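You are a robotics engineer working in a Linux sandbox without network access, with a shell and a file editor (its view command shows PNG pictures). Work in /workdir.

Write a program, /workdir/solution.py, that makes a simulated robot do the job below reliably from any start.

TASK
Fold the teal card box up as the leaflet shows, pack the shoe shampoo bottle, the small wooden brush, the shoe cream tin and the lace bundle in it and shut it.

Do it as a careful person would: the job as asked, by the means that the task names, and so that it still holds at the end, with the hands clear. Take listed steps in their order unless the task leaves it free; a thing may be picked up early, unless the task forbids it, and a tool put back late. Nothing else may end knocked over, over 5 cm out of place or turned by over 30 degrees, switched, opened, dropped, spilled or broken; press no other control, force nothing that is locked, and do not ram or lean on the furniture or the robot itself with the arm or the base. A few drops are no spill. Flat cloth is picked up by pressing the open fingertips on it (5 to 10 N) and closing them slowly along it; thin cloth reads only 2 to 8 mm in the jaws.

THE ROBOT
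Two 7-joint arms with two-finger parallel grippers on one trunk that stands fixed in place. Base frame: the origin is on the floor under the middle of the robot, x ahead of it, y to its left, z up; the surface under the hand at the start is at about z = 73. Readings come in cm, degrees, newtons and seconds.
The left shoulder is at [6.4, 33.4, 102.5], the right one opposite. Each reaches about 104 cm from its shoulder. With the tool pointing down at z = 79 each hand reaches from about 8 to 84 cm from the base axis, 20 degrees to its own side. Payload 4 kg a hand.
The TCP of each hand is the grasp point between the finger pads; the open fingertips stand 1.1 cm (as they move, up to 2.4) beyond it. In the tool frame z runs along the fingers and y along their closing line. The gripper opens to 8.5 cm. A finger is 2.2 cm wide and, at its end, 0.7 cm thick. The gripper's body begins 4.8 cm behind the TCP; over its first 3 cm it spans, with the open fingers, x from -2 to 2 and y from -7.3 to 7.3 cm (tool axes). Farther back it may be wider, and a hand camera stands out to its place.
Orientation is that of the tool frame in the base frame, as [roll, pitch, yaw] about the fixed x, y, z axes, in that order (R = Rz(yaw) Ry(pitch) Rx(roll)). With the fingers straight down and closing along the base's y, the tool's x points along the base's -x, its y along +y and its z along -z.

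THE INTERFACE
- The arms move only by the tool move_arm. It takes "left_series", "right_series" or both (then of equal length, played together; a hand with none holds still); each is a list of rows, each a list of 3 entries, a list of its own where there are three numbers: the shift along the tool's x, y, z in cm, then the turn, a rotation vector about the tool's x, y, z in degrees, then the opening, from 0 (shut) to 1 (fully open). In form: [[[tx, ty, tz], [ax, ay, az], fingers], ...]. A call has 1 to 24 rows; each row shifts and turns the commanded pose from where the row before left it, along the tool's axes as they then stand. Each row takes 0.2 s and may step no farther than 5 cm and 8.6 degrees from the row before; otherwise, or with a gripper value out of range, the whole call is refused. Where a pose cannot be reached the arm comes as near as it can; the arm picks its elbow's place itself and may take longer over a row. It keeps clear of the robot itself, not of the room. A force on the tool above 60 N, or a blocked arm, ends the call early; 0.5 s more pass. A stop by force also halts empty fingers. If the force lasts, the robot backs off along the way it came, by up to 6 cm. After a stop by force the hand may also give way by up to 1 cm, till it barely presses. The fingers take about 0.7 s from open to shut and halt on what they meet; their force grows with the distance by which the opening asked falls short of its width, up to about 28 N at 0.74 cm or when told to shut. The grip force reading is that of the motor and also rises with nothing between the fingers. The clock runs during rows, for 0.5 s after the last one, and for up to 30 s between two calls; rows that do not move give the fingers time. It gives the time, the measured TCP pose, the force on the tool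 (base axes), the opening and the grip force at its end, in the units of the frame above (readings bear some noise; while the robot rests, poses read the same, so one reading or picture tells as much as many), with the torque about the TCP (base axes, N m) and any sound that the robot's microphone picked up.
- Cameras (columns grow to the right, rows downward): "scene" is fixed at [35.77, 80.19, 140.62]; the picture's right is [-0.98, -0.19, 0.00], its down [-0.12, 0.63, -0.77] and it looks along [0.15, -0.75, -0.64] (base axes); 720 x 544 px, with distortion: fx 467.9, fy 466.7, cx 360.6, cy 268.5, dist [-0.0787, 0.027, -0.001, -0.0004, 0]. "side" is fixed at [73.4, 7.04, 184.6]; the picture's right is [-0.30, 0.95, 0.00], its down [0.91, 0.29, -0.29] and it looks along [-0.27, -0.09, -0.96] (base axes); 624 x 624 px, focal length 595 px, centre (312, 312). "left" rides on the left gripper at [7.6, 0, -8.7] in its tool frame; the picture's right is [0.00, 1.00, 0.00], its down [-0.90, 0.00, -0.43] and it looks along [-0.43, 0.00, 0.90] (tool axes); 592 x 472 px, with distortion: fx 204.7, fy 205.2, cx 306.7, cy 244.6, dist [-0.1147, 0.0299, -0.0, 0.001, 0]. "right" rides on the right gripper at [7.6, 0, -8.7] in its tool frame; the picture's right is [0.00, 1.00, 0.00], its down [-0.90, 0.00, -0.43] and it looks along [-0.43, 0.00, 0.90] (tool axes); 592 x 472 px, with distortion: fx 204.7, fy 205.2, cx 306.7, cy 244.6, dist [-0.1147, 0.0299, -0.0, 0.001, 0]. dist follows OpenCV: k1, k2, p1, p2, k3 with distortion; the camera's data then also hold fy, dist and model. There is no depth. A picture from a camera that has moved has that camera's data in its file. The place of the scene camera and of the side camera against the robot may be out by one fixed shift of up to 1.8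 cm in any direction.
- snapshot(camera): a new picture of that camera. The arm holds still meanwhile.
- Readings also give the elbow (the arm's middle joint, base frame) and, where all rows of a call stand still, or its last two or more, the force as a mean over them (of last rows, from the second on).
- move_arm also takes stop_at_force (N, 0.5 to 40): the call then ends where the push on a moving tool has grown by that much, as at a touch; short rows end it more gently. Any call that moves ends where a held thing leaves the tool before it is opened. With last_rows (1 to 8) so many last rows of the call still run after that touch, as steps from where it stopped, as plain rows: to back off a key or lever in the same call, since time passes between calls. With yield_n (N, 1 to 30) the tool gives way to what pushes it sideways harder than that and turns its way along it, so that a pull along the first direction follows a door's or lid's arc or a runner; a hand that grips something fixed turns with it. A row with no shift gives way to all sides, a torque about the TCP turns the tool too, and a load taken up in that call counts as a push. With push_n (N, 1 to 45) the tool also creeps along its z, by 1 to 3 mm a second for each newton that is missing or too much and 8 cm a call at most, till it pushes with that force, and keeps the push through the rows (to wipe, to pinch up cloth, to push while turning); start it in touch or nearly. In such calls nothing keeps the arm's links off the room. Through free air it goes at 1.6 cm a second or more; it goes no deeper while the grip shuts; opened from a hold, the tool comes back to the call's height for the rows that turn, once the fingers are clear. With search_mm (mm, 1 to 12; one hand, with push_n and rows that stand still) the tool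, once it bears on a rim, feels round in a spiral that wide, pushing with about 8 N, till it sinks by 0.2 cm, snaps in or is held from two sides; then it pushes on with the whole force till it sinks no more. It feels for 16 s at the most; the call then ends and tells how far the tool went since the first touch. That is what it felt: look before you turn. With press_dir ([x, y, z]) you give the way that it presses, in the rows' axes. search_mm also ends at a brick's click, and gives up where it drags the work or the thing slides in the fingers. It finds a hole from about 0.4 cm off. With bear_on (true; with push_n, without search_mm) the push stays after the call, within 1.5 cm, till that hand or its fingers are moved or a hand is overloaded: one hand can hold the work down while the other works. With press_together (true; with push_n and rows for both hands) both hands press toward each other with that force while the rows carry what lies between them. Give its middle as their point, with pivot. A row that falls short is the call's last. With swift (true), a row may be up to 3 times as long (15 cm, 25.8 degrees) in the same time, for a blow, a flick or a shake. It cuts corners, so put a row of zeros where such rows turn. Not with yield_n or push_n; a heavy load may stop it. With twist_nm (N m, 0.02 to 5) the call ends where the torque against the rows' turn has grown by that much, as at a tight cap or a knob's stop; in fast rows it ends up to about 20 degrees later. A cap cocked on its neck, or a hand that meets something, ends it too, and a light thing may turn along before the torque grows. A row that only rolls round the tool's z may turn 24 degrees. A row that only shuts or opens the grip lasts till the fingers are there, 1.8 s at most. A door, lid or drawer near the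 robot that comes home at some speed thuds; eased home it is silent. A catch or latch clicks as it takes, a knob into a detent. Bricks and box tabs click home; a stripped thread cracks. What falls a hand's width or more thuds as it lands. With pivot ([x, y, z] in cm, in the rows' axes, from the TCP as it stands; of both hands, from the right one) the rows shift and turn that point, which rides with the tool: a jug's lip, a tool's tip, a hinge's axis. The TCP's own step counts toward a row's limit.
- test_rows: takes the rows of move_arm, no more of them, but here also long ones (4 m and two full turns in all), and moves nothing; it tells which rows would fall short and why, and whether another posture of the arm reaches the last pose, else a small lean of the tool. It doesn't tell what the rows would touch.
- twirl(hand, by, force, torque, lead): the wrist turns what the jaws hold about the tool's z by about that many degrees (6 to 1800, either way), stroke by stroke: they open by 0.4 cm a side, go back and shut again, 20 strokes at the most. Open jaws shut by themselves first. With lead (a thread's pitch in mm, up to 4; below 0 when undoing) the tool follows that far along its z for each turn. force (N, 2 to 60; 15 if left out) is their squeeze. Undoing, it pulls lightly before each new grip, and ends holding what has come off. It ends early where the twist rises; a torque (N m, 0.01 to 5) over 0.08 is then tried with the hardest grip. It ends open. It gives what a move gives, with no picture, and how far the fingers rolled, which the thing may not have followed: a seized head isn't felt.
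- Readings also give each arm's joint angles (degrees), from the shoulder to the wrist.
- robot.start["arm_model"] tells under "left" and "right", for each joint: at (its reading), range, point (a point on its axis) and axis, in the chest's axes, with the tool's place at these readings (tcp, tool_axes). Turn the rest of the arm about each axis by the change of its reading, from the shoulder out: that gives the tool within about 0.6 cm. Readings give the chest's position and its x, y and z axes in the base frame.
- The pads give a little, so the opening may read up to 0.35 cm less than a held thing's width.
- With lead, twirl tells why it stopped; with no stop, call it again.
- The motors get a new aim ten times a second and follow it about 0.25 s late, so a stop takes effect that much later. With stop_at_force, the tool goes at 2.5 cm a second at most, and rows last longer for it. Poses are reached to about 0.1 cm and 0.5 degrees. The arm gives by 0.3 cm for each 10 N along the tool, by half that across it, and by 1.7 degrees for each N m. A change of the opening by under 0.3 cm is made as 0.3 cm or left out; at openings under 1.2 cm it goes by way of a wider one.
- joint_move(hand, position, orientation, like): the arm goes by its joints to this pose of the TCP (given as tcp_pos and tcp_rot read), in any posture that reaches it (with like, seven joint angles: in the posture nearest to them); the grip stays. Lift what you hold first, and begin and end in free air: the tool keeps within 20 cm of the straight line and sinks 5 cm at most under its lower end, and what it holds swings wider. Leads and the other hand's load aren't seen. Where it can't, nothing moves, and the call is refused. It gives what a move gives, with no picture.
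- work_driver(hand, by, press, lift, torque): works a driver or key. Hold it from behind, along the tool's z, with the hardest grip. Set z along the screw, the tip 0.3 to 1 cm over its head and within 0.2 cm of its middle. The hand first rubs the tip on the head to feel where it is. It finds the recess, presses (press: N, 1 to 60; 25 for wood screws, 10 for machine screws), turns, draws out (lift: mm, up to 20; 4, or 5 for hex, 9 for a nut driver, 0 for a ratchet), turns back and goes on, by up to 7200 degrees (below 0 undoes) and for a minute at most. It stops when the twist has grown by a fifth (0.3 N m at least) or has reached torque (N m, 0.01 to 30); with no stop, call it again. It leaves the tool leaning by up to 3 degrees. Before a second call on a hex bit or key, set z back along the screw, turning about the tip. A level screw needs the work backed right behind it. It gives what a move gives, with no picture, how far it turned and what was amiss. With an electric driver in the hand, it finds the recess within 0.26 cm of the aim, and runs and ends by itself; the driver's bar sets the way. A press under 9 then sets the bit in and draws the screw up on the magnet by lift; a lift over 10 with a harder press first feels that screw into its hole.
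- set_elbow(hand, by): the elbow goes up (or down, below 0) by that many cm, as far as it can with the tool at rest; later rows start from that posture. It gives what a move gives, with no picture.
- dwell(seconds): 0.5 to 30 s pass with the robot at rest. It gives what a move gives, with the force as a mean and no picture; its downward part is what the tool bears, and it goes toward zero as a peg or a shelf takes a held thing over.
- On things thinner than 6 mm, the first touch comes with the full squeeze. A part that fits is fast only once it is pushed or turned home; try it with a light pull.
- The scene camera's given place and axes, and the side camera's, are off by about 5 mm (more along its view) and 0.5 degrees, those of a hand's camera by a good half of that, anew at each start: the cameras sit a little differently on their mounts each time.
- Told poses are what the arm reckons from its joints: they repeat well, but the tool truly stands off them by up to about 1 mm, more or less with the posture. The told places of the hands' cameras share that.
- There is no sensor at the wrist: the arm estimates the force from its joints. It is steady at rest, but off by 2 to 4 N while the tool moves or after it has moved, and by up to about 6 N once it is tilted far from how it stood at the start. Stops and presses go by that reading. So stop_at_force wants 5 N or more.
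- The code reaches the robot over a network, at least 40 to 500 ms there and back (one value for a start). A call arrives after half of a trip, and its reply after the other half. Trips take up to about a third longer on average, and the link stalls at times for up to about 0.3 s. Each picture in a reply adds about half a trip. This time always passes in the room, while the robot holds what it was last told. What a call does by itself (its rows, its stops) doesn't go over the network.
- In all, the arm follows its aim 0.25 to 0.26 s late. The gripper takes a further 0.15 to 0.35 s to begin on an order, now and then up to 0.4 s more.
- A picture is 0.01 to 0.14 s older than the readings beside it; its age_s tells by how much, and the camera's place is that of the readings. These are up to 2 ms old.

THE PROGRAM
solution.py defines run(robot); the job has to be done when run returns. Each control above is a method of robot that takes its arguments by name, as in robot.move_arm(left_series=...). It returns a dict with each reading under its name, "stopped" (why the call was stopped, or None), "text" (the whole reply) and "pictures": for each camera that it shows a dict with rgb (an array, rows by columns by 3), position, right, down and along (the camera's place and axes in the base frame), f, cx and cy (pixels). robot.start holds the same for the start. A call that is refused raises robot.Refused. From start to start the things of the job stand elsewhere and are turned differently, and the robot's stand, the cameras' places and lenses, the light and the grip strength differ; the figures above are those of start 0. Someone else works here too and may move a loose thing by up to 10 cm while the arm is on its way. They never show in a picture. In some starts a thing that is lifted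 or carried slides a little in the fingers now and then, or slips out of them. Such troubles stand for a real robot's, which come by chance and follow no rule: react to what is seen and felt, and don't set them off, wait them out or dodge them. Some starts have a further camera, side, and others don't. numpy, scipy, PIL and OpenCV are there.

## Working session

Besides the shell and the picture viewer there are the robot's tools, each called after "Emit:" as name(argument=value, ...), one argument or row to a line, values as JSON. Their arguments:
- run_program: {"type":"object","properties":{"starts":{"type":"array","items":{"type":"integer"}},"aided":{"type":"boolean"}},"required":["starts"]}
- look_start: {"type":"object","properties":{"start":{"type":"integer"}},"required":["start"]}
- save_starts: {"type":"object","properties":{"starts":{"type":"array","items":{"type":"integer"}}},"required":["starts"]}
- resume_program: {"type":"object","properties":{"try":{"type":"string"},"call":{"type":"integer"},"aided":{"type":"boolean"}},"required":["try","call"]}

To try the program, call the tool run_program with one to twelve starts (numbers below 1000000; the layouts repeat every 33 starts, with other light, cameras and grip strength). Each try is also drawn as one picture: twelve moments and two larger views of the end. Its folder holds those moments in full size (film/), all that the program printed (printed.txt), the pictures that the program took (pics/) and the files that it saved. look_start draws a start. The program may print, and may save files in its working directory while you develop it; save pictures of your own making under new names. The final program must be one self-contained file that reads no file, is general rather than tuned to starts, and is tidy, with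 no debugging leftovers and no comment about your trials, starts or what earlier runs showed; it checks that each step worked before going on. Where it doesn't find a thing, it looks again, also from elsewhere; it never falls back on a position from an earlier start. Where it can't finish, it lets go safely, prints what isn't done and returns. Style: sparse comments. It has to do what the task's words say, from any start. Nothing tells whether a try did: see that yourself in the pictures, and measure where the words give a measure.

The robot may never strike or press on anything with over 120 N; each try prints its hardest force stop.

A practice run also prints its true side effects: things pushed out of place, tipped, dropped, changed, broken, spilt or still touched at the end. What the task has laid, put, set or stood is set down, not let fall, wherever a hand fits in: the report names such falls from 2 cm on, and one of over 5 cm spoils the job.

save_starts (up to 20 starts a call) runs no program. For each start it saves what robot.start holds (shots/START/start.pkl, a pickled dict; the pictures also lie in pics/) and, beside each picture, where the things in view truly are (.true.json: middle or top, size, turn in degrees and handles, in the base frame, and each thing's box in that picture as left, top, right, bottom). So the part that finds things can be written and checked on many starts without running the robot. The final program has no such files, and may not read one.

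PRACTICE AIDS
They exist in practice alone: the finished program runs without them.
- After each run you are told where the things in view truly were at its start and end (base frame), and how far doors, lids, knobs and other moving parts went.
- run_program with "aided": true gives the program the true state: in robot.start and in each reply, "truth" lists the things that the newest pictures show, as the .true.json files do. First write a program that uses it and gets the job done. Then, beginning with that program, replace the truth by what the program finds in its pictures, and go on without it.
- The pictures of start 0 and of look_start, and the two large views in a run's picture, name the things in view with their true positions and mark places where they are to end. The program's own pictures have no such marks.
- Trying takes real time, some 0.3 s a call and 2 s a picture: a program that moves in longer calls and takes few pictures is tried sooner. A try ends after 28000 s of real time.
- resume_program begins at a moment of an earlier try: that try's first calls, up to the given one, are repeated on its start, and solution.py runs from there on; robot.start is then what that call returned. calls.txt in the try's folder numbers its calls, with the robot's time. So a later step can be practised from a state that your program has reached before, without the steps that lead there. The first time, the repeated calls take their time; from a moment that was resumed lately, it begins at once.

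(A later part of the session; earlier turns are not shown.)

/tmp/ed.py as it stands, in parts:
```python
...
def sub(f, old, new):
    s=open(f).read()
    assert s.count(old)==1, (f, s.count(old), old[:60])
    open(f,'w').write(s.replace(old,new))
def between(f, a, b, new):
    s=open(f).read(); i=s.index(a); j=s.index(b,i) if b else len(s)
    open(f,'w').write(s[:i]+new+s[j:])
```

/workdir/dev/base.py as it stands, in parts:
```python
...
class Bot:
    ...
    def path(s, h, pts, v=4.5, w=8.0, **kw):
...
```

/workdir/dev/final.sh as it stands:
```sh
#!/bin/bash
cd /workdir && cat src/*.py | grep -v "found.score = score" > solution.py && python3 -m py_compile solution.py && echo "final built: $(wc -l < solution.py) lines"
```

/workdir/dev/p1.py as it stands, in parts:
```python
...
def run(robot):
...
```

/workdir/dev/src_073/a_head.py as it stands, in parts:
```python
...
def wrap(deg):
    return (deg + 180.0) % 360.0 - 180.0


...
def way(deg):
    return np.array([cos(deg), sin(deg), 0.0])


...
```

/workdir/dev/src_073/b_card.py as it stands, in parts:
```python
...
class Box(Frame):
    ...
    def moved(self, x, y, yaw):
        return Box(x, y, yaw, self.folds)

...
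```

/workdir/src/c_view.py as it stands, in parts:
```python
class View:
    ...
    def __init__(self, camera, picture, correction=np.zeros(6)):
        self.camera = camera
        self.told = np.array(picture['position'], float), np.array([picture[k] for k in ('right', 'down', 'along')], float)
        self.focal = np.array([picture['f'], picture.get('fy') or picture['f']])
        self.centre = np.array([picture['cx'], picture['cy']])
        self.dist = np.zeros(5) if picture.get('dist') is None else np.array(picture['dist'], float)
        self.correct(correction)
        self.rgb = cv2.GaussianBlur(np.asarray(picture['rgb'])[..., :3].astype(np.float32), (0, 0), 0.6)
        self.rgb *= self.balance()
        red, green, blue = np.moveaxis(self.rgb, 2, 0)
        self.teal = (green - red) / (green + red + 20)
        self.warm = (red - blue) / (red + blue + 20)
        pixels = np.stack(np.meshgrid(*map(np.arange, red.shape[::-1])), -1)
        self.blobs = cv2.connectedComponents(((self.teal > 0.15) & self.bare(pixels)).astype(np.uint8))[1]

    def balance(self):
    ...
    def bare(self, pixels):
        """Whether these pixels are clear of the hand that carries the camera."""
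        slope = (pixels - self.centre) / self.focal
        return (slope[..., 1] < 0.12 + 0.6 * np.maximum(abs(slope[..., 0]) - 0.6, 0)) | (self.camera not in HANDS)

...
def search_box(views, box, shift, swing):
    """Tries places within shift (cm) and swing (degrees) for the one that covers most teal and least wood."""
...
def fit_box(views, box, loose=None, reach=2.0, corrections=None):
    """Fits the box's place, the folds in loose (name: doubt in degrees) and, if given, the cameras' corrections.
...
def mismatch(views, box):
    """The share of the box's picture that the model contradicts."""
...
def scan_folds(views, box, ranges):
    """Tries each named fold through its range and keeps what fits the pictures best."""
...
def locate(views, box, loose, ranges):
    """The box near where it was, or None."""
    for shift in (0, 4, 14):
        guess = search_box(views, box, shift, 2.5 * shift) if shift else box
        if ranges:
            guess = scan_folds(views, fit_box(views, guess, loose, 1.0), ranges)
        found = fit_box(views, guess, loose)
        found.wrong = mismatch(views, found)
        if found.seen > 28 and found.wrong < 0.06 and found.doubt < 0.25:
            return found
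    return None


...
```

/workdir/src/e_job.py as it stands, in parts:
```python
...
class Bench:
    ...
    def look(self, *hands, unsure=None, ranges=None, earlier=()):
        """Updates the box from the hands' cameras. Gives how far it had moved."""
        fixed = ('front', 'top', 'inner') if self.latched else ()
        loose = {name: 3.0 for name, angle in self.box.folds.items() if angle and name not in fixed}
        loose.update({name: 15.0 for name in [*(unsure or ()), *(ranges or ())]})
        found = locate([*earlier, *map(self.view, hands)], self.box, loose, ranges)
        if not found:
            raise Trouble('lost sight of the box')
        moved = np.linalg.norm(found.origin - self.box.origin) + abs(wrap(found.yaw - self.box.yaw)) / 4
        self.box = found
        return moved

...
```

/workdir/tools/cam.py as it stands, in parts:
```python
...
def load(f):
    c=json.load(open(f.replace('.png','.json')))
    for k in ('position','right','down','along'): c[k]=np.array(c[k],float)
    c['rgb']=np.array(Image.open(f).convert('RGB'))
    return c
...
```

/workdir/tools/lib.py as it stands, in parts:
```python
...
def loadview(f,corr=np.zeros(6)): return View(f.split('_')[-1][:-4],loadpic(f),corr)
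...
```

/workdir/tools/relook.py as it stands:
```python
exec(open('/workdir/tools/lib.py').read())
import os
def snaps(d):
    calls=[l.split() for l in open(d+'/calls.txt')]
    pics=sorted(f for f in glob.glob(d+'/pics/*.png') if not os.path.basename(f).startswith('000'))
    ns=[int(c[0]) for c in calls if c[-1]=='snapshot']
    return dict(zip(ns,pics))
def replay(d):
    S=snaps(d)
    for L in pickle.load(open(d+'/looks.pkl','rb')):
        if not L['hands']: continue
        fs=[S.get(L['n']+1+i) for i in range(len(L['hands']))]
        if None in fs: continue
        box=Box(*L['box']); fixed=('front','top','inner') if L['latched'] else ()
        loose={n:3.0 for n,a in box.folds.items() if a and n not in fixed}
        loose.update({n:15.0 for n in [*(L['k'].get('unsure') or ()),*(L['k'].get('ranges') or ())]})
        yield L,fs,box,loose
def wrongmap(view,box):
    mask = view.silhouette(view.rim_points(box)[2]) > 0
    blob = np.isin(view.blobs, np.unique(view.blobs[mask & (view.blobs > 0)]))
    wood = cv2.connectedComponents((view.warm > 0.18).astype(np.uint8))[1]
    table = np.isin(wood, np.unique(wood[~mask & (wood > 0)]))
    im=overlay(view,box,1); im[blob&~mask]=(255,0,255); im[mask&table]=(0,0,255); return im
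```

View /workdir/view/a.png

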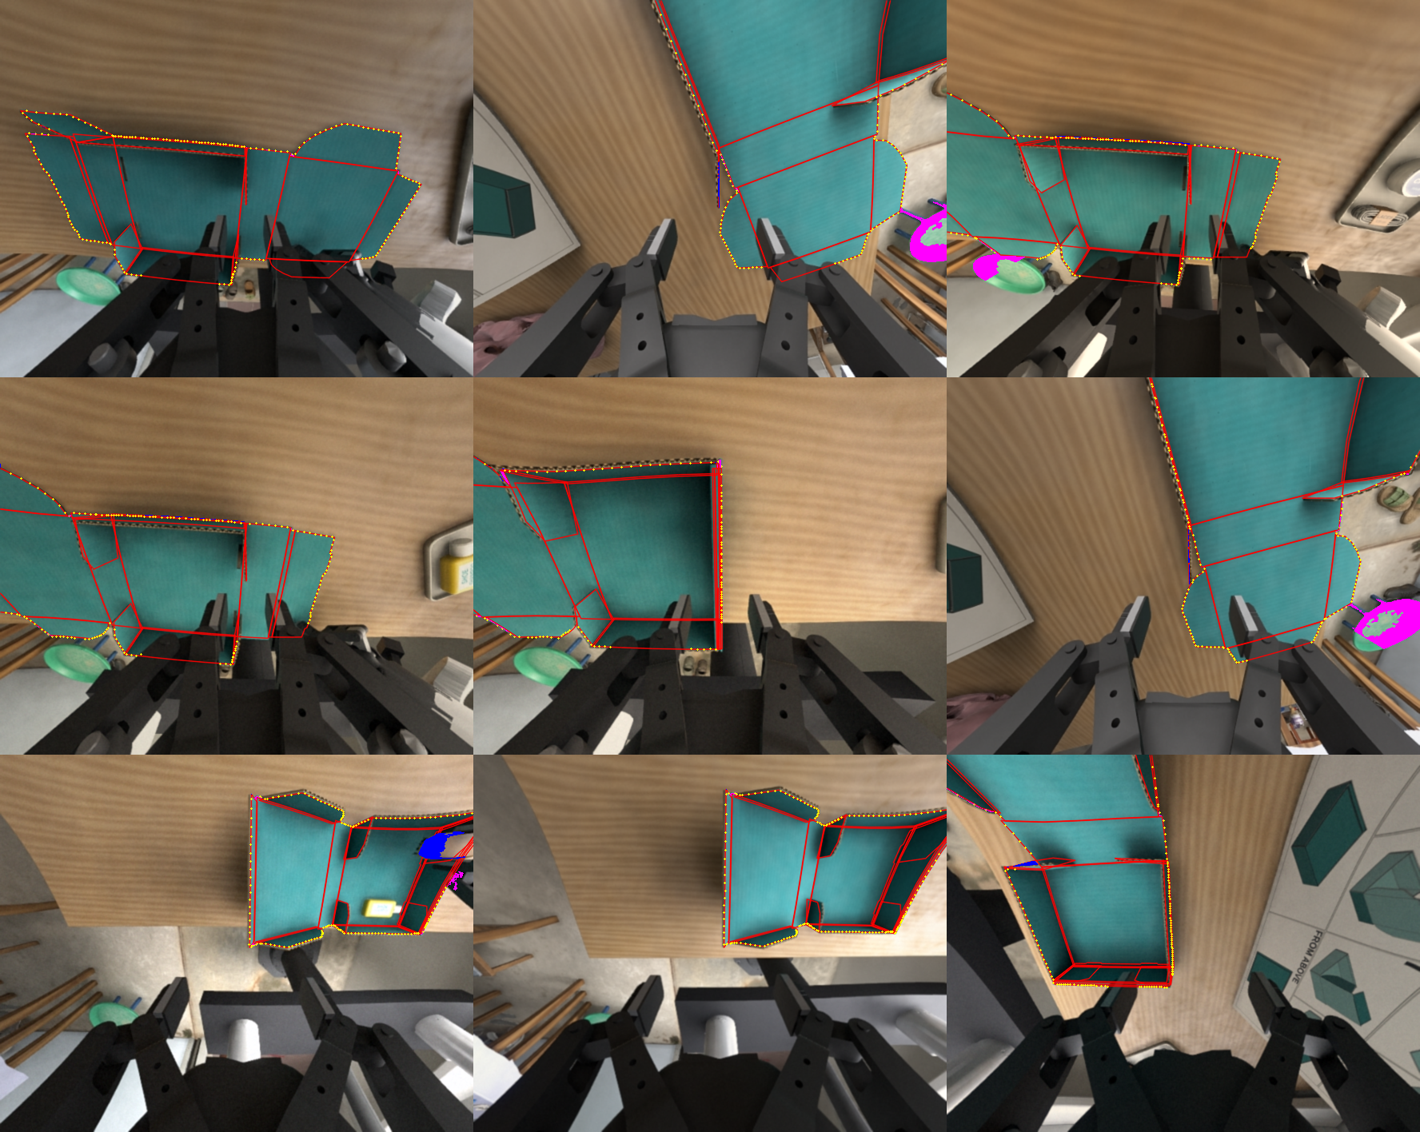

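```bash
cd /workdir; python3 - <<'E'
import sys; sys.path.insert(0,'tools')
from ed import *
sub('src/c_view.py','''        self.blobs = cv2.connectedComponents(((self.teal > 0.15) & self.bare(pixels)).astype(np.uint8))[1]
''','''        card = (self.teal > 0.15) & (self.warm < -0.65 * self.teal) & self.bare(pixels)
        self.blobs = cv2.connectedComponents(card.astype(np.uint8))[1]
''')
sub('src/c_view.py','''        if found.seen > 28 and found.wrong < 0.06 and found.doubt < 0.25:
''','''        if found.wrong < min(0.004 * (found.seen - 18), 0.06) and found.doubt < 0.25:
''')
E
cat > tools/looktest.py <<'E'
exec(open('/workdir/tools/relook.py').read())
rng=np.random.default_rng(int(sys.argv[1])); N=bad=none=0; W=[]
for d in sorted(glob.glob('/workdir/runs/04[78]_*')+glob.glob('/workdir/runs/05[012]_*'))[int(sys.argv[1])::2]:
    if not os.path.exists(d+'/looks.pkl'): continue
    for i,(L,fs,box,loose) in enumerate(replay(d)):
        vs=[loadview(f,L['cor'][h]) for f,h in zip(fs,L['hands'])]
        b=locate(vs,box,loose,L['k'].get('ranges'))
        if not b: print(d[-12:],L['n'],'LOST',flush=True); continue
        W.append((b.wrong,b.seen,d[-12:],L['n']))
        if b.seen<50 or rng.random()<0.12:
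            a=rng.uniform(0,360); r=rng.uniform(2,10)
            c=locate(vs,b.moved(*(b.origin+r*way(a))[:2],b.yaw+rng.uniform(-12,12)),loose,None); N+=1
            if not c: none+=1
            elif np.linalg.norm(c.origin-b.origin)>0.5 or abs(wrap(c.yaw-b.yaw))>1.5: bad+=1; print(d[-12:],L['n'],'WRONG',(c.origin-b.origin).round(1),round(c.yaw-b.yaw,1),c.seen,round(c.wrong,3),round(c.doubt,2),'true seen',b.seen,flush=True)
print(len(W),[(round(w,3),round(s),d,n) for w,s,d,n in sorted(W)[-6:]]); print('displaced',N,'not found',none,'wrong',bad)
E
(OMP_NUM_THREADS=1 timeout 560 python3 tools/looktest.py 0 > /tmp/b0 2>&1 & OMP_NUM_THREADS=1 timeout 560 python3 tools/looktest.py 1 > /tmp/b1 2>&1; wait); cat /tmp/b0 /tmp/b1
```

```text
/047_start46 79 WRONG [ 0.  -1.5  0. ] -0.6 32.800000000000004 0.023 0.18 true seen 40.0
/048_start41 43 WRONG [ 0.1 -3.5  0. ] 0.4 40.800000000000004 0.048 0.18 true seen 72.8
/050_start38 63 WRONG [ 0.  -1.5  0. ] -0.1 58.400000000000006 0.039 0.14 true seen 78.4
/050_start41 35 WRONG [-0.2  4.8  0. ] -0.9 20.0 0.007 0.19 true seen 41.6
/051_start66 127 WRONG [ 0.8 -0.1  0. ] 1.6 45.6 0.056 0.17 true seen 111.2
052_start153 74 WRONG [ 0. -2.  0.] -0.4 31.200000000000003 0.027 0.2 true seen 36.800000000000004
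516 [(np.float64(0.02), 116, '/052_start75', 310), (np.float64(0.021), 121, '/052_start80', 278), (np.float64(0.021), 90, '/047_start35', 111), (np.float64(0.021), 118, '/051_start66', 287), (np.float64(0.022), 127, '/051_start76', 309), (np.float64(0.03), 127, '/052_start75', 325)]
displaced 81 not found 8 wrong 6
/050_start39 93 WRONG [1.7 0.3 0. ] -3.3 30.400000000000002 0.035 0.07 true seen 99.2
/050_start39 223 WRONG [-0.  -0.9  0. ] 0.0 39.2 0.043 0.14 true seen 73.60000000000001
/052_start73 63 WRONG [-0.1 -1.7  0. ] -0.2 34.4 0.032 0.1 true seen 47.2
/052_start77 104 WRONG [0.1 2.1 0. ] -0.1 29.6 0.027 0.22 true seen 40.800000000000004
/052_start82 101 WRONG [ 2.  -0.8  0. ] -5.1 32.800000000000004 0.048 0.04 true seen 105.60000000000001
551 [(np.float64(0.019), 114, '/050_start39', 326), (np.float64(0.02), 88, '/051_start94', 102), (np.float64(0.021), 85, '/051_start78', 102), (np.float64(0.028), 108, '/052_start82', 104), (np.float64(0.031), 78, '/050_start39', 105), (np.float64(0.031), 109, '/048_start60', 104)]
displaced 83 not found 6 wrong 5
```

```bash
cd /workdir; python3 - <<'E'
import sys; sys.path.insert(0,'tools')
from ed import *
between('src/c_view.py','def locate(views','def find_blank','''def locate(views, box, loose, ranges):
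    """The box near where it was, or None. The search widens until a fit is clean."""
    fits = []
    for shift in (0, 4, 8, 14):
        guess = search_box(views, box, shift, 2.5 * shift) if shift else box
        if ranges:
            guess = scan_folds(views, fit_box(views, guess, loose, 1.0), ranges)
        if shift:
            guess = fit_box(views, guess, loose, 3.0)
        found = fit_box(views, guess, loose)
        found.wrong = mismatch(views, found)
        if found.wrong < min(0.004 * (found.seen - 20), 0.06) and found.doubt < 0.25:
            fits.append(found)
            if found.wrong < 0.012 and found.seen > 28:
                break
    return max(fits, key=lambda fit: fit.seen * (1 - 8 * fit.wrong), default=None)


''')
E
python3 - <<'E'
import sys; sys.path.insert(0,'/workdir/tools')
from ed import *
sub('/workdir/tools/looktest.py',"        W.append(","""        T=L['truth'].get('teal card box')
        if T and np.linalg.norm(b.origin[:2]-T['centre'][:2])>0.5: print(d[-12:],L['n'],'OFF',(b.origin[:2]-T['centre'][:2]).round(2),round(b.seen),round(b.wrong,3),flush=True)
        if b.wrong>0.012 and not L['k'].get('ranges'):
            o=fit_box(vs,box,loose); df={k:round(b.folds[k]-o.folds[k]) for k in loose if abs(b.folds[k]-o.folds[k])>3}
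            if df: print(d[-12:],L['n'],'FOLDS',df,flush=True)
        W.append(""")
E
(OMP_NUM_THREADS=1 timeout 570 python3 tools/looktest.py 0 > /tmp/b0 2>&1 & OMP_NUM_THREADS=1 timeout 570 python3 tools/looktest.py 1 > /tmp/b1 2>&1; wait); cat /tmp/b0 /tmp/b1
```

```text
/051_start87 33 OFF [-0.34  0.58] 69 0.006
/051_start87 39 OFF [-0.25  0.54] 94 0.009
/051_start87 48 OFF [-0.23  0.46] 88 0.008
/051_start87 57 OFF [-0.25  0.52] 99 0.009
/051_start87 60 OFF [-0.25  0.48] 91 0.009
/051_start87 66 OFF [-0.27  0.46] 92 0.009
/051_start87 69 OFF [-0.73 -0.08] 59 0.003
/051_start87 75 OFF [-0.71 -0.28] 42 0.006
/051_start87 85 OFF [-0.8  -0.19] 78 0.003
/051_start87 98 OFF [-0.74 -0.1 ] 110 0.002
/051_start87 101 OFF [-0.65  0.09] 62 0.004
/051_start87 107 OFF [-0.66  0.12] 47 0.004
/051_start87 128 OFF [-0.76  0.14] 50 0.003
/051_start87 134 OFF [-0.74  0.15] 39 0.004
/051_start87 155 OFF [-0.75  0.16] 50 0.004
/051_start87 160 OFF [-0.74  0.16] 39 0.004
/051_start87 181 OFF [-0.16  0.48] 90 0.011
/051_start87 190 OFF [-0.66  0.1 ] 54 0.004
/051_start87 196 OFF [-0.62  0.09] 41 0.004
/051_start87 217 OFF [-0.66  0.16] 51 0.004
/051_start87 222 OFF [-0.68  0.18] 42 0.004
516 [(np.float64(0.02), 122, '/052_start75', 310), (np.float64(0.021), 121, '/052_start80', 278), (np.float64(0.021), 118, '/051_start66', 287), (np.float64(0.022), 91, '/047_start35', 111), (np.float64(0.022), 128, '/051_start76', 309), (np.float64(0.03), 127, '/052_start75', 325)]
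displaced 81 not found 3 wrong 0
/050_start39 191 OFF [0.09 1.32] 55 0.004
551 [(np.float64(0.019), 116, '/050_start39', 326), (np.float64(0.019), 90, '/051_start94', 102), (np.float64(0.021), 85, '/051_start78', 102), (np.float64(0.028), 108, '/052_start82', 104), (np.float64(0.031), 109, '/048_start60', 104), (np.float64(0.031), 78, '/050_start39', 105)]
displaced 83 not found 3 wrong 0
```

```bash
cd /workdir; grep -E 'LOOK|==' runs/051_start87/trace.txt | head -24 | cut -c1-130; cat runs/051_start87/printed.txt | head; grep -B3 -A3 -E '^19[12] .*LOOK' runs/050_start39/trace.txt | cut -c1-170; python3 - <<'E'
import pickle,numpy as np
L=pickle.load(open('/workdir/runs/051_start87/looks.pkl','rb')); print({k:np.round(v,2) for k,v in L[0]['cor'].items()})
for d in ('051_start66','051_start70','051_start76','051_start78','051_start94'):
    L=pickle.load(open('/workdir/runs/%s/looks.pkl'%d,'rb')); print(np.round(L[0]['cor']['left'],2))
E
```

```text
32 59 == lay the blank straight 0 j3 [4, -37]
35 63 LOOK drag:961 l seen 69 sh 0.31 wr 0.007 db 0.02 err -0.34 0.58 -0.4 cpu0.1
41 72 LOOK drag:975 l seen 94 sh 0.42 wr 0.010 db 0.02 err -0.25 0.54 -0.4 cpu0.1
41 72 == lay the blank straight 1 j3 [-16, -17]
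44 74 LOOK drag:961 l seen 71 sh 0.31 wr 0.007 db 0.02 err -0.25 0.43 -0.6 cpu0.1
50 82 LOOK drag:975 l seen 88 sh 0.43 wr 0.009 db 0.02 err -0.23 0.46 0.1 cpu0.1
50 82 == lay the blank straight 2 j3 [-17, -16]
53 84 LOOK drag:961 l seen 80 sh 0.36 wr 0.010 db 0.02 err -0.25 0.43 -0.4 cpu0.1
59 90 LOOK drag:975 l seen 99 sh 0.45 wr 0.010 db 0.02 err -0.25 0.52 -0.5 cpu0.1
59 90 == lay the blank straight 3 j3 [-16, -18]
62 92 LOOK drag:961 l seen 91 sh 0.41 wr 0.009 db 0.02 err -0.25 0.48 -0.4 cpu0.1
68 99 LOOK drag:975 l seen 92 sh 0.41 wr 0.010 db 0.02 err -0.27 0.46 -0.3 cpu0.1
68 99 == fold a side up 0 j3 [-17, -17]
70 103 LOOK fold_up:1074 l seen 59 sh 0.42 wr 0.003 db 0.04 err -0.73 -0.08 -0.2 cpu0.1
76 110 LOOK stand:1020 l seen 42 sh 0.30 wr 0.007 db 0.06 err -0.71 -0.28 -0.9 cpu0.1
86 124 LOOK stand:1024 l seen 78 sh 0.54 wr 0.004 db 0.05 err -0.80 -0.19 -0.5 RS+4 cpu0.1
99 150 LOOK fold_up:1084 l seen 110 sh 0.57 wr 0.004 db 0.02 err -0.74 -0.10 -0.3 rbe-10 cpu0.1
99 150 == fold a side up 0 j3 [2, -12]
102 154 LOOK fold_up:1074 l seen 62 sh 0.43 wr 0.008 db 0.03 err -0.65 0.09 -0.6 RS-4 rbe-8 cpu0.1
108 160 LOOK stand:1020 l seen 47 sh 0.32 wr 0.004 db 0.04 err -0.66 0.12 -0.5 RS-4 rbe-8 cpu0.1
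127 190 LOOK inspect:837 x seen 240 sh 0.37 wr 0.022 db 0.02 err -0.19 0.63 -0.2 LS-8 RS-4 rfe-3 cpu0.4
127 190 == fold a side up 1 j3 [-19, -16]
129 194 LOOK fold_up:1074 l seen 50 sh 0.36 wr 0.005 db 0.05 err -0.76 0.14 -0.5 LS-8 RS-4 rfe-3 rbe+5 cpu0.1
135 201 LOOK stand:1020 l seen 39 sh 0.28 wr 0.004 db 0.06 err -0.74 0.15 -0.5 LS-8 RS-4 rfe-3 rbe+4 cpu0.1
fold a side up: the finger slipped over the edge of the card
fold a side up: the finger slipped over the edge of the card
fold a side up: the finger slipped over the edge of the card
fold a side up: the finger slipped over the edge of the card
fold a side up: the finger slipped over the edge of the card
GAVE UP fold a side up
end 242 358.6 ['fold a side up', 'fold a side up', 'fold a side up', 'fold a side up', 'fold a side up']
190 343   jm right [5.7, 20.5, -16.5, 96.3, 6.4, 64.3, -23.9]
190 343 == lock the front wall 1 j3 [-14, -16]
191 347 roll_front:1137 l(0.0 -22.6 14.00|-1 -5 -1|w0.0) r(0.0 3.0 13.31|0 -1 0|w0.0)
192 347 LOOK roll_front:1137 l seen 55 sh 0.57 wr 0.011 db 0.07 err 0.09 1.32 -0.2 lfe-5 rfe-4 FW+27 WT+20 IW+52 cpu0.1
193 349 hold:860 r(0.0 3.0 1.93|1 -2 0|w0.0)
194 350 hold:863 r(-0.0 2.8 0.41|4 3 13|w0.0)
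195 351 hold:863 r(-0.1 2.7 0.42|7 10 28|w0.0)
{'left': array([0., 0., 0., 0., 0., 0.]), 'right': array([0., 0., 0., 0., 0., 0.])}
[-0.    0.21 -0.34 -0.1  -0.25 -0.18]
[ 0.    0.17 -0.36  0.22  0.08 -0.37]
[-0.07  0.07 -0.04  0.16  0.02  0.14]
[ 0.11 -0.04 -0.33  0.36 -0.05  0.13]
[ 0.11  0.06 -0.22  0.09  0.18  0.13]
```

```bash
cd /workdir; dev/final.sh; rm -rf dev/src_075; cp -r src dev/src_075; diff -r dev/src_073 src | grep '^[<>]' | wc -l; awk 'length>130' solution.py | wc -l
```

```text
final built: 1560 lines
86
0
```

Emit:
run_program(
  starts=[227,356,232,258,260,263],
)

```text
start 227: the program ran to its end; ended at 727 s after 375 calls; force stops 0; side effects: none; picture: runs/075_start227/film.png
truly, at the start (base frame, cm): teal card box middle [58.5, 6.3, 73.1], turned -168.0 degrees; shoe shampoo bottle middle [66.2, -42.9, 74.4], turned -99.0 degrees; teal card box inside top [58.6, 6.1, 73.3], turned -168.0 degrees; small wooden brush middle [59.7, -41.7, 74.5], turned -104.0 degrees; shoe cream tin middle [52.9, -40.3, 74.4], turned -101.0 degrees; lace bundle middle [46.1, -39.0, 74.3], turned -97.0 degrees; cream goods tray middle [56.4, -41.0, 73.6], turned -101.0 degrees; teal card box right lid wing middle [51.9, -19.7, 73.1], turned to 0.0 degrees (shut 90.0, open 0.0); teal card box right side middle [45.8, 3.5, 73.1], turned to 0.0 degrees (shut 90.0, open 0.0); teal card box front wall middle [56.0, 18.1, 73.1], turned to -0.0 degrees (shut 90.0, open 0.0); teal card box lid flap middle [65.9, -27.7, 73.1], turned to 0.0 degrees (shut 90.0, open 0.0); teal card box right front ear middle [43.3, 15.0, 73.1], turned to -0.0 degrees (shut 90.0, open 0.0); teal card box wall top middle [55.3, 21.2, 73.1], turned to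 -0.0 degrees (shut 90.0, open 0.0); teal card box back wall middle [61.1, -5.5, 73.1], turned to -0.0 degrees (shut 90.0, open 0.0); teal card box right back ear middle [48.3, -8.0, 73.1], turned to 0.0 degrees (shut 90.0, open 0.0); teal card box inner wall middle [54.6, 24.3, 73.1], turned to -0.0 degrees (shut 90.0, open 0.0)
truly, at the end (base frame, cm): teal card box middle [49.2, 3.0, 73.1], turned -2.0 degrees; shoe shampoo bottle middle [43.7, 1.4, 74.3], turned -91.0 degrees; teal card box inside top [49.2, 3.2, 73.3], turned -2.0 degrees; small wooden brush middle [55.0, 1.5, 74.4], turned -91.0 degrees; shoe cream tin middle [49.4, 8.1, 74.3], turned -5.0 degrees; lace bundle middle [49.3, 0.4, 74.2], turned -92.0 degrees; teal card box wall top middle [49.0, -5.9, 79.0], turned to 80.7 degrees (shut 90.0, open 0.0); teal card box front wall middle [49.0, -6.2, 76.1], turned to 89.6 degrees (shut 90.0, open 0.0); teal card box inner wall middle [49.0, -5.5, 76.2], turned to 98.5 degrees (shut 90.0, open 0.0); teal card box left front ear middle [41.7, -5.7, 76.1], turned to 89.6 degrees (shut 90.0, open 0.0); teal card box lid flap middle [49.0, -5.1, 76.1], turned to 89.0 degrees (shut 90.0, open 0.0); teal card box right front ear middle [56.2, -6.0, 76.1], turned to 89.6 degrees (shut 90.0, open 0.0); teal card box lid middle [49.2, 3.5, 78.8], turned to 91.2 degrees (shut 90.0, open 0.0); teal card box left lid wing middle [39.7, 3.4, 76.5], turned to 94.0 degrees (shut 90.0, open 0.0); teal card box left side middle [39.0, 3.3, 76.1], turned to 89.4 degrees (shut 90.0, open 0.0); teal card box right lid wing middle [58.7, 2.9, 76.5], turned to 94.4 degrees (shut 90.0, open 0.0)
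truly, parts that move: teal card box right lid wing turns from 90 (shut) to 0 (open) degrees: 0 at the start, 0 to 161.1 on the way, 94.4 at the end; teal card box right side turns from 90 (shut) to 0 (open) degrees: 0 at the start, -0.1 to 151.3 on the way, 89.4 at the end; teal card box front wall turns from 90 (shut) to 0 (open) degrees: -0 at the start, -0 to 90.4 on the way, 89.6 at the end; teal card box lid flap turns from 90 (shut) to 0 (open) degrees: 0 at the start, 0 to 104.7 on the way, 89 at the end; teal card box right front ear turns from 90 (shut) to 0 (open) degrees: -0 at the start, -46.2 to 149.2 on the way, 89.6 at the end; teal card box wall top turns from 90 (shut) to 0 (open) degrees: -0 at the start, -0.1 to 82.8 on the way, 80.7 at the end; teal card box back wall turns from 90 (shut) to 0 (open) degrees: -0 at the start, -3 to 90.4 on the way, 90 at the end; teal card box right back ear turns from 90 (shut) to 0 (open) degrees: 0 at the start, -46.2 to 151.8 on the way, 89.9 at the end

start 356: the program ran to its end; ended at 728 s after 374 calls; force stops 0; side effects: none; picture: runs/075_start356/film.png
truly, at the start (base frame, cm): teal card box middle [62.1, 16.3, 73.1], turned 173.0 degrees; shoe shampoo bottle middle [53.5, -31.1, 74.4], turned 78.0 degrees; teal card box inside top [62.0, 16.2, 73.3], turned 173.0 degrees; small wooden brush middle [59.9, -32.7, 74.5], turned 73.0 degrees; shoe cream tin middle [66.7, -34.4, 74.4], turned 76.0 degrees; lace bundle middle [73.4, -36.1, 74.3], turned 80.0 degrees; teal card box right back ear middle [47.6, 6.3, 73.1], turned to 0.0 degrees (shut 90.0, open 0.0); teal card box back wall middle [60.5, 4.4, 73.1], turned to -0.0 degrees (shut 90.0, open 0.0); teal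 card box right side middle [49.1, 18.0, 73.1], turned to 0.0 degrees (shut 90.0, open 0.0); cream goods tray middle [63.2, -33.5, 73.6], turned 76.0 degrees; teal card box right lid wing middle [47.1, -5.9, 73.1], turned to 0.0 degrees (shut 90.0, open 0.0); teal card box lid middle [59.1, -7.1, 73.1], turned to 0.0 degrees (shut 90.0, open 0.0); teal card box lid flap middle [57.7, -18.1, 73.1], turned to 0.0 degrees (shut 90.0, open 0.0); teal card box right front ear middle [50.6, 29.7, 73.1], turned to -0.0 degrees (shut 90.0, open 0.0); teal card box left back ear middle [73.5, 3.0, 73.1], turned to 0.0 degrees (shut 90.0, open 0.0); teal card box front wall middle [63.6, 28.3, 73.1], turned to -0.0 degrees (shut 90.0, open 0.0)
truly, at the end (base frame, cm): teal card box middle [53.3, 2.7, 73.1], turned -1.0 degrees; shoe shampoo bottle middle [47.8, 3.6, 74.3], turned 89.0 degrees; teal card box inside top [53.3, 2.9, 73.3], turned -1.0 degrees; small wooden brush middle [58.9, 1.2, 74.4], turned 89.0 degrees; shoe cream tin middle [53.3, 8.3, 74.3], turned 165.0 degrees; lace bundle middle [53.4, 0.2, 74.2], turned 89.0 degrees; teal card box wall top middle [53.1, -6.1, 79.0], turned to 79.9 degrees (shut 90.0, open 0.0); teal card box left front ear middle [45.9, -6.0, 76.1], turned to 89.6 degrees (shut 90.0, open 0.0); teal card box front wall middle [53.1, -6.4, 76.1], turned to 89.6 degrees (shut 90.0, open 0.0); teal card box inner wall middle [53.1, -5.7, 76.2], turned to 99.3 degrees (shut 90.0, open 0.0); teal card box lid flap middle [53.1, -5.3, 76.1], turned to 86.4 degrees (shut 90.0, open 0.0); teal card box lid middle [53.3, 3.4, 78.7], turned to 93.5 degrees (shut 90.0, open 0.0); teal card box left lid wing middle [43.8, 3.3, 76.4], turned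 to 95.1 degrees (shut 90.0, open 0.0); teal card box left side middle [43.1, 2.9, 76.1], turned to 89.5 degrees (shut 90.0, open 0.0); cream goods tray middle [63.2, -33.5, 73.6], turned 76.0 degrees; teal card box right lid wing middle [62.8, 3.0, 76.4], turned to 95.1 degrees (shut 90.0, open 0.0)
truly, parts that move: teal card box right back ear turns from 90 (shut) to 0 (open) degrees: 0 at the start, -49.8 to 150.8 on the way, 89.4 at the end; teal card box back wall turns from 90 (shut) to 0 (open) degrees: -0 at the start, -3 to 90.4 on the way, 87.4 at the end; teal card box right side turns from 90 (shut) to 0 (open) degrees: 0 at the start, -2.3 to 152.3 on the way, 89.5 at the end; teal card box right lid wing turns from 90 (shut) to 0 (open) degrees: 0 at the start, 0 to 161.8 on the way, 95.1 at the end; teal card box lid turns from 90 (shut) to 0 (open) degrees: 0 at the start, -0.8 to 93.5 on the way, 93.5 at the end; teal card box lid flap turns from 90 (shut) to 0 (open) degrees: 0 at the start, 0 to 103.9 on the way, 86.4 at the end; teal card box right front ear turns from 90 (shut) to 0 (open) degrees: -0 at the start, -49.8 to 150 on the way, 89.6 at the end; teal card box left back ear turns from 90 (shut) to 0 (open) degrees: 0 at the start, -45.6 to 150.2 on the way, 89.8 at the end

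start 232: the program ran to its end; ended at 827 s after 405 calls; force stops 0; side effects: none; picture: runs/075_start232/film.png
truly, at the start (base frame, cm): teal card box middle [63.1, 17.9, 73.1], turned 28.0 degrees; shoe shampoo bottle middle [57.8, -14.7, 74.4], turned 73.0 degrees; teal card box inside top [63.0, 18.0, 73.3], turned 28.0 degrees; small wooden brush middle [64.1, -16.7, 74.5], turned 68.0 degrees; shoe cream tin middle [70.7, -19.0, 74.4], turned 71.0 degrees; lace bundle middle [77.3, -21.2, 74.3], turned 75.0 degrees; teal card box left side middle [51.6, 11.7, 73.1], turned to 0.0 degrees (shut 90.0, open 0.0); teal card box left back ear middle [46.0, 22.1, 73.1], turned to 0.0 degrees (shut 90.0, open 0.0); teal card box back wall middle [57.4, 28.5, 73.1], turned to -0.0 degrees (shut 90.0, open 0.0); teal card box left front ear middle [57.1, 1.3, 73.1], turned to -0.0 degrees (shut 90.0, open 0.0); teal card box left lid wing middle [41.2, 33.4, 73.1], turned to 0.0 degrees (shut 90.0, open 0.0); teal card box front wall middle [68.8, 7.2, 73.1], turned to -0.0 degrees (shut 90.0, open 0.0); teal card box lid middle [51.9, 38.7, 73.1], turned to -0.0 degrees (shut 90.0, open 0.0); teal card box wall top middle [70.3, 4.4, 73.1], turned to 0.0 degrees (shut 90.0, open 0.0); teal card box right side middle [74.6, 24.0, 73.1], turned to -0.0 degrees (shut 90.0, open 0.0); teal card box right back ear middle [69.0, 34.4, 73.1], turned to 0.0 degrees (shut 90.0, open 0.0)
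truly, at the end (base frame, cm): teal card box middle [53.4, 6.8, 73.1], turned -2.0 degrees; shoe shampoo bottle middle [48.0, 7.4, 74.3], turned 88.0 degrees; teal card box inside top [53.4, 7.0, 73.3], turned -2.0 degrees; small wooden brush middle [59.2, 5.0, 74.4], turned 88.0 degrees; shoe cream tin middle [53.8, 12.1, 74.3], turned 147.0 degrees; lace bundle middle [53.7, 4.3, 74.2], turned 88.0 degrees; teal card box wall top middle [53.1, -2.0, 79.0], turned to 80.2 degrees (shut 90.0, open 0.0); teal card box left front ear middle [45.9, -1.7, 76.1], turned to 89.6 degrees (shut 90.0, open 0.0); teal card box front wall middle [53.1, -2.3, 76.1], turned to 89.6 degrees (shut 90.0, open 0.0); teal card box inner wall middle [53.1, -1.6, 76.2], turned to 99.0 degrees (shut 90.0, open 0.0); teal card box lid flap middle [53.1, -1.3, 76.2], turned to 89.1 degrees (shut 90.0, open 0.0); teal card box right front ear middle [60.3, -2.3, 76.1], turned to 89.6 degrees (shut 90.0, open 0.0); cream goods tray middle [67.3, -17.8, 73.6], turned 71.0 degrees; teal card box lid middle [53.4, 7.3, 78.8], turned to 91.1 degrees (shut 90.0, open 0.0); teal card box left lid wing middle [43.9, 7.4, 76.5], turned to 94.1 degrees (shut 90.0, open 0.0); teal card box left side middle [43.2, 7.2, 76.1], turned to 89.3 degrees (shut 90.0, open 0.0)
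truly, parts that move: teal card box left side turns from 90 (shut) to 0 (open) degrees: 0 at the start, -1 to 151.5 on the way, 89.3 at the end; teal card box left back ear turns from 90 (shut) to 0 (open) degrees: 0 at the start, -47.2 to 149.5 on the way, 89.6 at the end; teal card box back wall turns from 90 (shut) to 0 (open) degrees: -0 at the start, -1.5 to 90.4 on the way, 90 at the end; teal card box left front ear turns from 90 (shut) to 0 (open) degrees: -0 at the start, -47.3 to 151.1 on the way, 89.6 at the end; teal card box left lid wing turns from 90 (shut) to 0 (open) degrees: 0 at the start, -1.7 to 159.2 on the way, 94.1 at the end; teal card box front wall turns from 90 (shut) to 0 (open) degrees: -0 at the start, -0.6 to 90.5 on the way, 89.6 at the end; teal card box lid turns from 90 (shut) to 0 (open) degrees: -0 at the start, -0.8 to 91.1 on the way, 91.1 at the end; teal card box wall top turns from 90 (shut) to 0 (open) degrees: 0 at the start, -0.6 to 82.8 on the way, 80.2 at the end

start 258: the program ran to its end; ended at 814 s after 378 calls; force stops 0; side effects: none; picture: runs/075_start258/film.png
truly, at the start (base frame, cm): teal card box middle [62.0, 26.7, 73.1], turned 147.0 degrees; shoe shampoo bottle middle [82.4, -44.4, 74.4], turned -165.0 degrees; teal card box inside top [61.9, 26.6, 73.3], turned 147.0 degrees; small wooden brush middle [80.9, -37.9, 74.5], turned -170.0 degrees; shoe cream tin middle [79.3, -31.1, 74.4], turned -167.0 degrees; lace bundle middle [77.8, -24.4, 74.3], turned -163.0 degrees; teal card box back wall middle [55.5, 16.5, 73.1], turned to -0.0 degrees (shut 90.0, open 0.0); teal card box lid middle [49.3, 6.8, 73.1], turned to -0.0 degrees (shut 90.0, open 0.0); teal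 card box right back ear middle [44.7, 23.9, 73.1], turned to 0.0 degrees (shut 90.0, open 0.0); teal card box right lid wing middle [39.0, 13.0, 73.1], turned to 0.0 degrees (shut 90.0, open 0.0); teal card box left back ear middle [66.6, 9.8, 73.1], turned to 0.0 degrees (shut 90.0, open 0.0); teal card box left lid wing middle [59.1, 0.0, 73.1], turned to 0.0 degrees (shut 90.0, open 0.0); teal card box right side middle [51.0, 33.8, 73.1], turned to 0.0 degrees (shut 90.0, open 0.0); teal card box lid flap middle [43.3, -2.5, 73.1], turned to 0.0 degrees (shut 90.0, open 0.0); teal card box left side middle [73.0, 19.6, 73.1], turned to -0.0 degrees (shut 90.0, open 0.0); teal card box front wall middle [68.6, 36.9, 73.1], turned to -0.0 degrees (shut 90.0, open 0.0)
truly, at the end (base frame, cm): teal card box middle [54.0, 3.2, 73.1], turned 1.0 degrees; shoe shampoo bottle middle [48.6, 1.7, 74.3], turned -89.0 degrees; teal card box inside top [54.0, 3.4, 73.3], turned 1.0 degrees; small wooden brush middle [59.7, 1.5, 74.4], turned -89.0 degrees; shoe cream tin middle [53.9, 8.6, 74.3], turned -78.0 degrees; lace bundle middle [54.2, 0.3, 74.2], turned -89.0 degrees; teal card box wall top middle [54.1, -5.6, 79.0], turned to 80.4 degrees (shut 90.0, open 0.0); teal card box left front ear middle [46.9, -5.7, 76.1], turned to 89.6 degrees (shut 90.0, open 0.0); teal card box front wall middle [54.1, -6.0, 76.1], turned to 89.6 degrees (shut 90.0, open 0.0); teal card box inner wall middle [54.1, -5.2, 76.2], turned to 98.8 degrees (shut 90.0, open 0.0); teal card box lid flap middle [54.1, -4.9, 76.2], turned to 89.2 degrees (shut 90.0, open 0.0); teal card box right front ear middle [61.4, -5.5, 76.1], turned to 89.6 degrees (shut 90.0, open 0.0); teal card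 box lid middle [54.0, 3.7, 78.8], turned to 91.0 degrees (shut 90.0, open 0.0); teal card box left lid wing middle [44.5, 3.2, 76.5], turned to 94.6 degrees (shut 90.0, open 0.0); teal card box left side middle [43.8, 3.0, 76.1], turned to 89.3 degrees (shut 90.0, open 0.0); teal card box right lid wing middle [63.5, 3.6, 76.5], turned to 94.0 degrees (shut 90.0, open 0.0)
truly, parts that move: teal card box back wall turns from 90 (shut) to 0 (open) degrees: -0 at the start, -3 to 90.4 on the way, 89.9 at the end; teal card box lid turns from 90 (shut) to 0 (open) degrees: -0 at the start, -0.7 to 91 on the way, 91 at the end; teal card box right back ear turns from 90 (shut) to 0 (open) degrees: 0 at the start, -47.5 to 150.9 on the way, 89.8 at the end; teal card box right lid wing turns from 90 (shut) to 0 (open) degrees: 0 at the start, 0 to 158.9 on the way, 94 at the end; teal card box left back ear turns from 90 (shut) to 0 (open) degrees: 0 at the start, -36.1 to 149.7 on the way, 89.6 at the end; teal card box left lid wing turns from 90 (shut) to 0 (open) degrees: 0 at the start, -3.7 to 159.9 on the way, 94.6 at the end; teal card box right side turns from 90 (shut) to 0 (open) degrees: 0 at the start, -2.5 to 151.5 on the way, 89.3 at the end; teal card box lid flap turns from 90 (shut) to 0 (open) degrees: 0 at the start, 0 to 104 on the way, 89.2 at the end

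start 260: the program ran to its end; ended at 746 s after 398 calls; force stops 0; side effects: none; picture: runs/075_start260/film.png
truly, at the start (base frame, cm): teal card box middle [58.5, 6.3, 73.1], turned -168.0 degrees; shoe shampoo bottle middle [66.2, -42.9, 74.4], turned -99.0 degrees; teal card box inside top [58.6, 6.1, 73.3], turned -168.0 degrees; small wooden brush middle [59.7, -41.7, 74.5], turned -104.0 degrees; shoe cream tin middle [52.9, -40.3, 74.4], turned -101.0 degrees; lace bundle middle [46.1, -39.0, 74.3], turned -97.0 degrees; teal card box right side middle [45.8, 3.5, 73.1], turned to 0.0 degrees (shut 90.0, open 0.0); teal card box right back ear middle [48.3, -8.0, 73.1], turned to 0.0 degrees (shut 90.0, open 0.0); teal card box right front ear middle [43.3, 15.0, 73.1], turned to -0.0 degrees (shut 90.0, open 0.0); cream goods tray middle [56.4, -41.0, 73.6], turned -101.0 degrees; teal card box back wall middle [61.1, -5.5, 73.1], turned to -0.0 degrees (shut 90.0, open 0.0); teal card box front wall middle [56.0, 18.1, 73.1], turned to -0.0 degrees (shut 90.0, open 0.0); teal card box wall top middle [55.3, 21.2, 73.1], turned to -0.0 degrees (shut 90.0, open 0.0); teal card box inner wall middle [54.6, 24.3, 73.1], turned to -0.0 degrees (shut 90.0, open 0.0); teal card box right lid wing middle [51.9, -19.7, 73.1], turned to 0.0 degrees (shut 90.0, open 0.0); teal card box lid flap middle [65.9, -27.7, 73.1], turned to 0.0 degrees (shut 90.0, open 0.0)
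truly, at the end (base frame, cm): teal card box middle [50.6, 3.7, 73.1], turned 0.0 degrees; shoe shampoo bottle middle [45.2, 2.1, 74.3], turned -90.0 degrees; small wooden brush middle [56.3, 2.2, 74.4], turned -89.0 degrees; shoe cream tin middle [50.6, 9.4, 74.3], turned -3.0 degrees; lace bundle middle [50.8, 1.1, 74.2], turned -91.0 degrees; teal card box wall top middle [50.6, -5.2, 79.0], turned to 81.3 degrees (shut 90.0, open 0.0); teal card box left front ear middle [43.3, -5.2, 76.1], turned to 89.6 degrees (shut 90.0, open 0.0); teal card box front wall middle [50.6, -5.5, 76.1], turned to 89.6 degrees (shut 90.0, open 0.0); teal card box inner wall middle [50.6, -4.8, 76.2], turned to 97.9 degrees (shut 90.0, open 0.0); teal card box lid flap middle [50.6, -4.4, 76.4], turned to 89.8 degrees (shut 90.0, open 0.0); teal card box right front ear middle [57.8, -5.1, 76.1], turned to 89.6 degrees (shut 90.0, open 0.0); teal card box lid middle [50.6, 4.2, 78.9], turned to 90.4 degrees (shut 90.0, open 0.0); teal card box left lid wing middle [41.0, 3.8, 76.6], turned to 93.8 degrees (shut 90.0, open 0.0); teal card box left side middle [40.4, 3.7, 76.1], turned to 89.3 degrees (shut 90.0, open 0.0); cream goods tray middle [56.4, -41.0, 73.6], turned -101.0 degrees; teal card box right lid wing middle [60.1, 3.9, 76.6], turned to 93.7 degrees (shut 90.0, open 0.0)
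truly, parts that move: teal card box right side turns from 90 (shut) to 0 (open) degrees: 0 at the start, -0.1 to 150 on the way, 89.3 at the end; teal card box right back ear turns from 90 (shut) to 0 (open) degrees: 0 at the start, -41 to 150.6 on the way, 89.9 at the end; teal card box right front ear turns from 90 (shut) to 0 (open) degrees: -0 at the start, -41.1 to 149.7 on the way, 89.6 at the end; teal card box back wall turns from 90 (shut) to 0 (open) degrees: -0 at the start, -3 to 90.4 on the way, 90 at the end; teal card box front wall turns from 90 (shut) to 0 (open) degrees: -0 at the start, -0 to 90.4 on the way, 89.6 at the end; teal card box wall top turns from 90 (shut) to 0 (open) degrees: -0 at the start, -0.3 to 83.4 on the way, 81.3 at the end; teal card box inner wall turns from 90 (shut) to 0 (open) degrees: -0 at the start, -0 to 130.7 on the way, 97.9 at the end; teal card box right lid wing turns from 90 (shut) to 0 (open) degrees: 0 at the start, 0 to 159.2 on the way, 93.7 at the end
raise the lid: the finger slipped over the edge of the card

start 263: the program ran to its end; ended at 795 s after 396 calls; force stops 0; side effects: none; picture: runs/075_start263/film.png
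truly, at the start (base frame, cm): teal card box middle [55.7, 11.0, 73.1], turned 149.0 degrees; shoe shampoo bottle middle [56.7, -40.0, 74.4], turned 106.0 degrees; teal card box inside top [55.6, 10.9, 73.3], turned 149.0 degrees; small wooden brush middle [63.0, -38.2, 74.5], turned 101.0 degrees; shoe cream tin middle [69.8, -36.5, 74.4], turned 104.0 degrees; lace bundle middle [76.5, -34.7, 74.3], turned 108.0 degrees; teal card box right back ear middle [38.4, 7.6, 73.1], turned to 0.0 degrees (shut 90.0, open 0.0); teal card box right lid wing middle [33.1, -3.4, 73.1], turned to 0.0 degrees (shut 90.0, open 0.0); cream goods tray middle [66.3, -37.4, 73.6], turned 104.0 degrees; teal card box back wall middle [49.5, 0.7, 73.1], turned to -0.0 degrees (shut 90.0, open 0.0); teal card box lid middle [43.5, -9.3, 73.1], turned to 0.0 degrees (shut 90.0, open 0.0); teal card box right side middle [44.5, 17.7, 73.1], turned to 0.0 degrees (shut 90.0, open 0.0); teal card box lid flap middle [37.8, -18.8, 73.1], turned to 0.0 degrees (shut 90.0, open 0.0); teal card box left lid wing middle [53.6, -15.7, 73.1], turned to 0.0 degrees (shut 90.0, open 0.0); teal card box left back ear middle [60.8, -5.8, 73.1], turned to 0.0 degrees (shut 90.0, open 0.0); teal card box right front ear middle [50.5, 27.8, 73.1], turned to 0.0 degrees (shut 90.0, open 0.0)
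truly, at the end (base frame, cm): teal card box middle [51.1, 3.1, 73.1], turned 2.0 degrees; shoe shampoo bottle middle [45.9, 1.5, 74.3], turned -88.0 degrees; teal card box inside top [51.1, 3.2, 73.3], turned 2.0 degrees; small wooden brush middle [57.1, 1.7, 74.4], turned -88.0 degrees; shoe cream tin middle [51.1, 8.3, 74.3], turned -161.0 degrees; lace bundle middle [51.6, 0.6, 74.2], turned -89.0 degrees; teal card box wall top middle [51.3, -5.8, 79.0], turned to 79.3 degrees (shut 90.0, open 0.0); teal card box left front ear middle [44.1, -6.0, 76.1], turned to 89.6 degrees (shut 90.0, open 0.0); teal card box front wall middle [51.3, -6.1, 76.1], turned to 89.6 degrees (shut 90.0, open 0.0); teal card box inner wall middle [51.3, -5.4, 76.2], turned to 99.8 degrees (shut 90.0, open 0.0); teal card box lid flap middle [51.3, -5.1, 76.2], turned to 89.2 degrees (shut 90.0, open 0.0); teal card box lid middle [51.1, 3.6, 78.8], turned to 91.0 degrees (shut 90.0, open 0.0); teal card box left lid wing middle [41.5, 3.0, 76.5], turned to 94.4 degrees (shut 90.0, open 0.0); teal card box left side middle [40.9, 2.8, 76.1], turned to 89.3 degrees (shut 90.0, open 0.0); teal card box right lid wing middle [60.6, 3.5, 76.5], turned to 94.5 degrees (shut 90.0, open 0.0); teal card box right side middle [61.2, 3.4, 76.1], turned to 89.3 degrees (shut 90.0, open 0.0)
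truly, parts that move: teal card box right back ear turns from 90 (shut) to 0 (open) degrees: 0 at the start, -52.4 to 151.3 on the way, 89.9 at the end; teal card box right lid wing turns from 90 (shut) to 0 (open) degrees: 0 at the start, 0 to 161.7 on the way, 94.5 at the end; teal card box back wall turns from 90 (shut) to 0 (open) degrees: -0 at the start, -3 to 90.4 on the way, 90 at the end; teal card box lid turns from 90 (shut) to 0 (open) degrees: 0 at the start, -0.9 to 91 on the way, 91 at the end; teal card box right side turns from 90 (shut) to 0 (open) degrees: 0 at the start, -0.1 to 152.9 on the way, 89.3 at the end; teal card box lid flap turns from 90 (shut) to 0 (open) degrees: 0 at the start, 0 to 104 on the way, 89.2 at the end; teal card box left lid wing turns from 90 (shut) to 0 (open) degrees: 0 at the start, -0.3 to 159.8 on the way, 94.4 at the end; teal card box left back ear turns from 90 (shut) to 0 (open) degrees: 0 at the start, -32.3 to 150.3 on the way, 89.6 at the end
```

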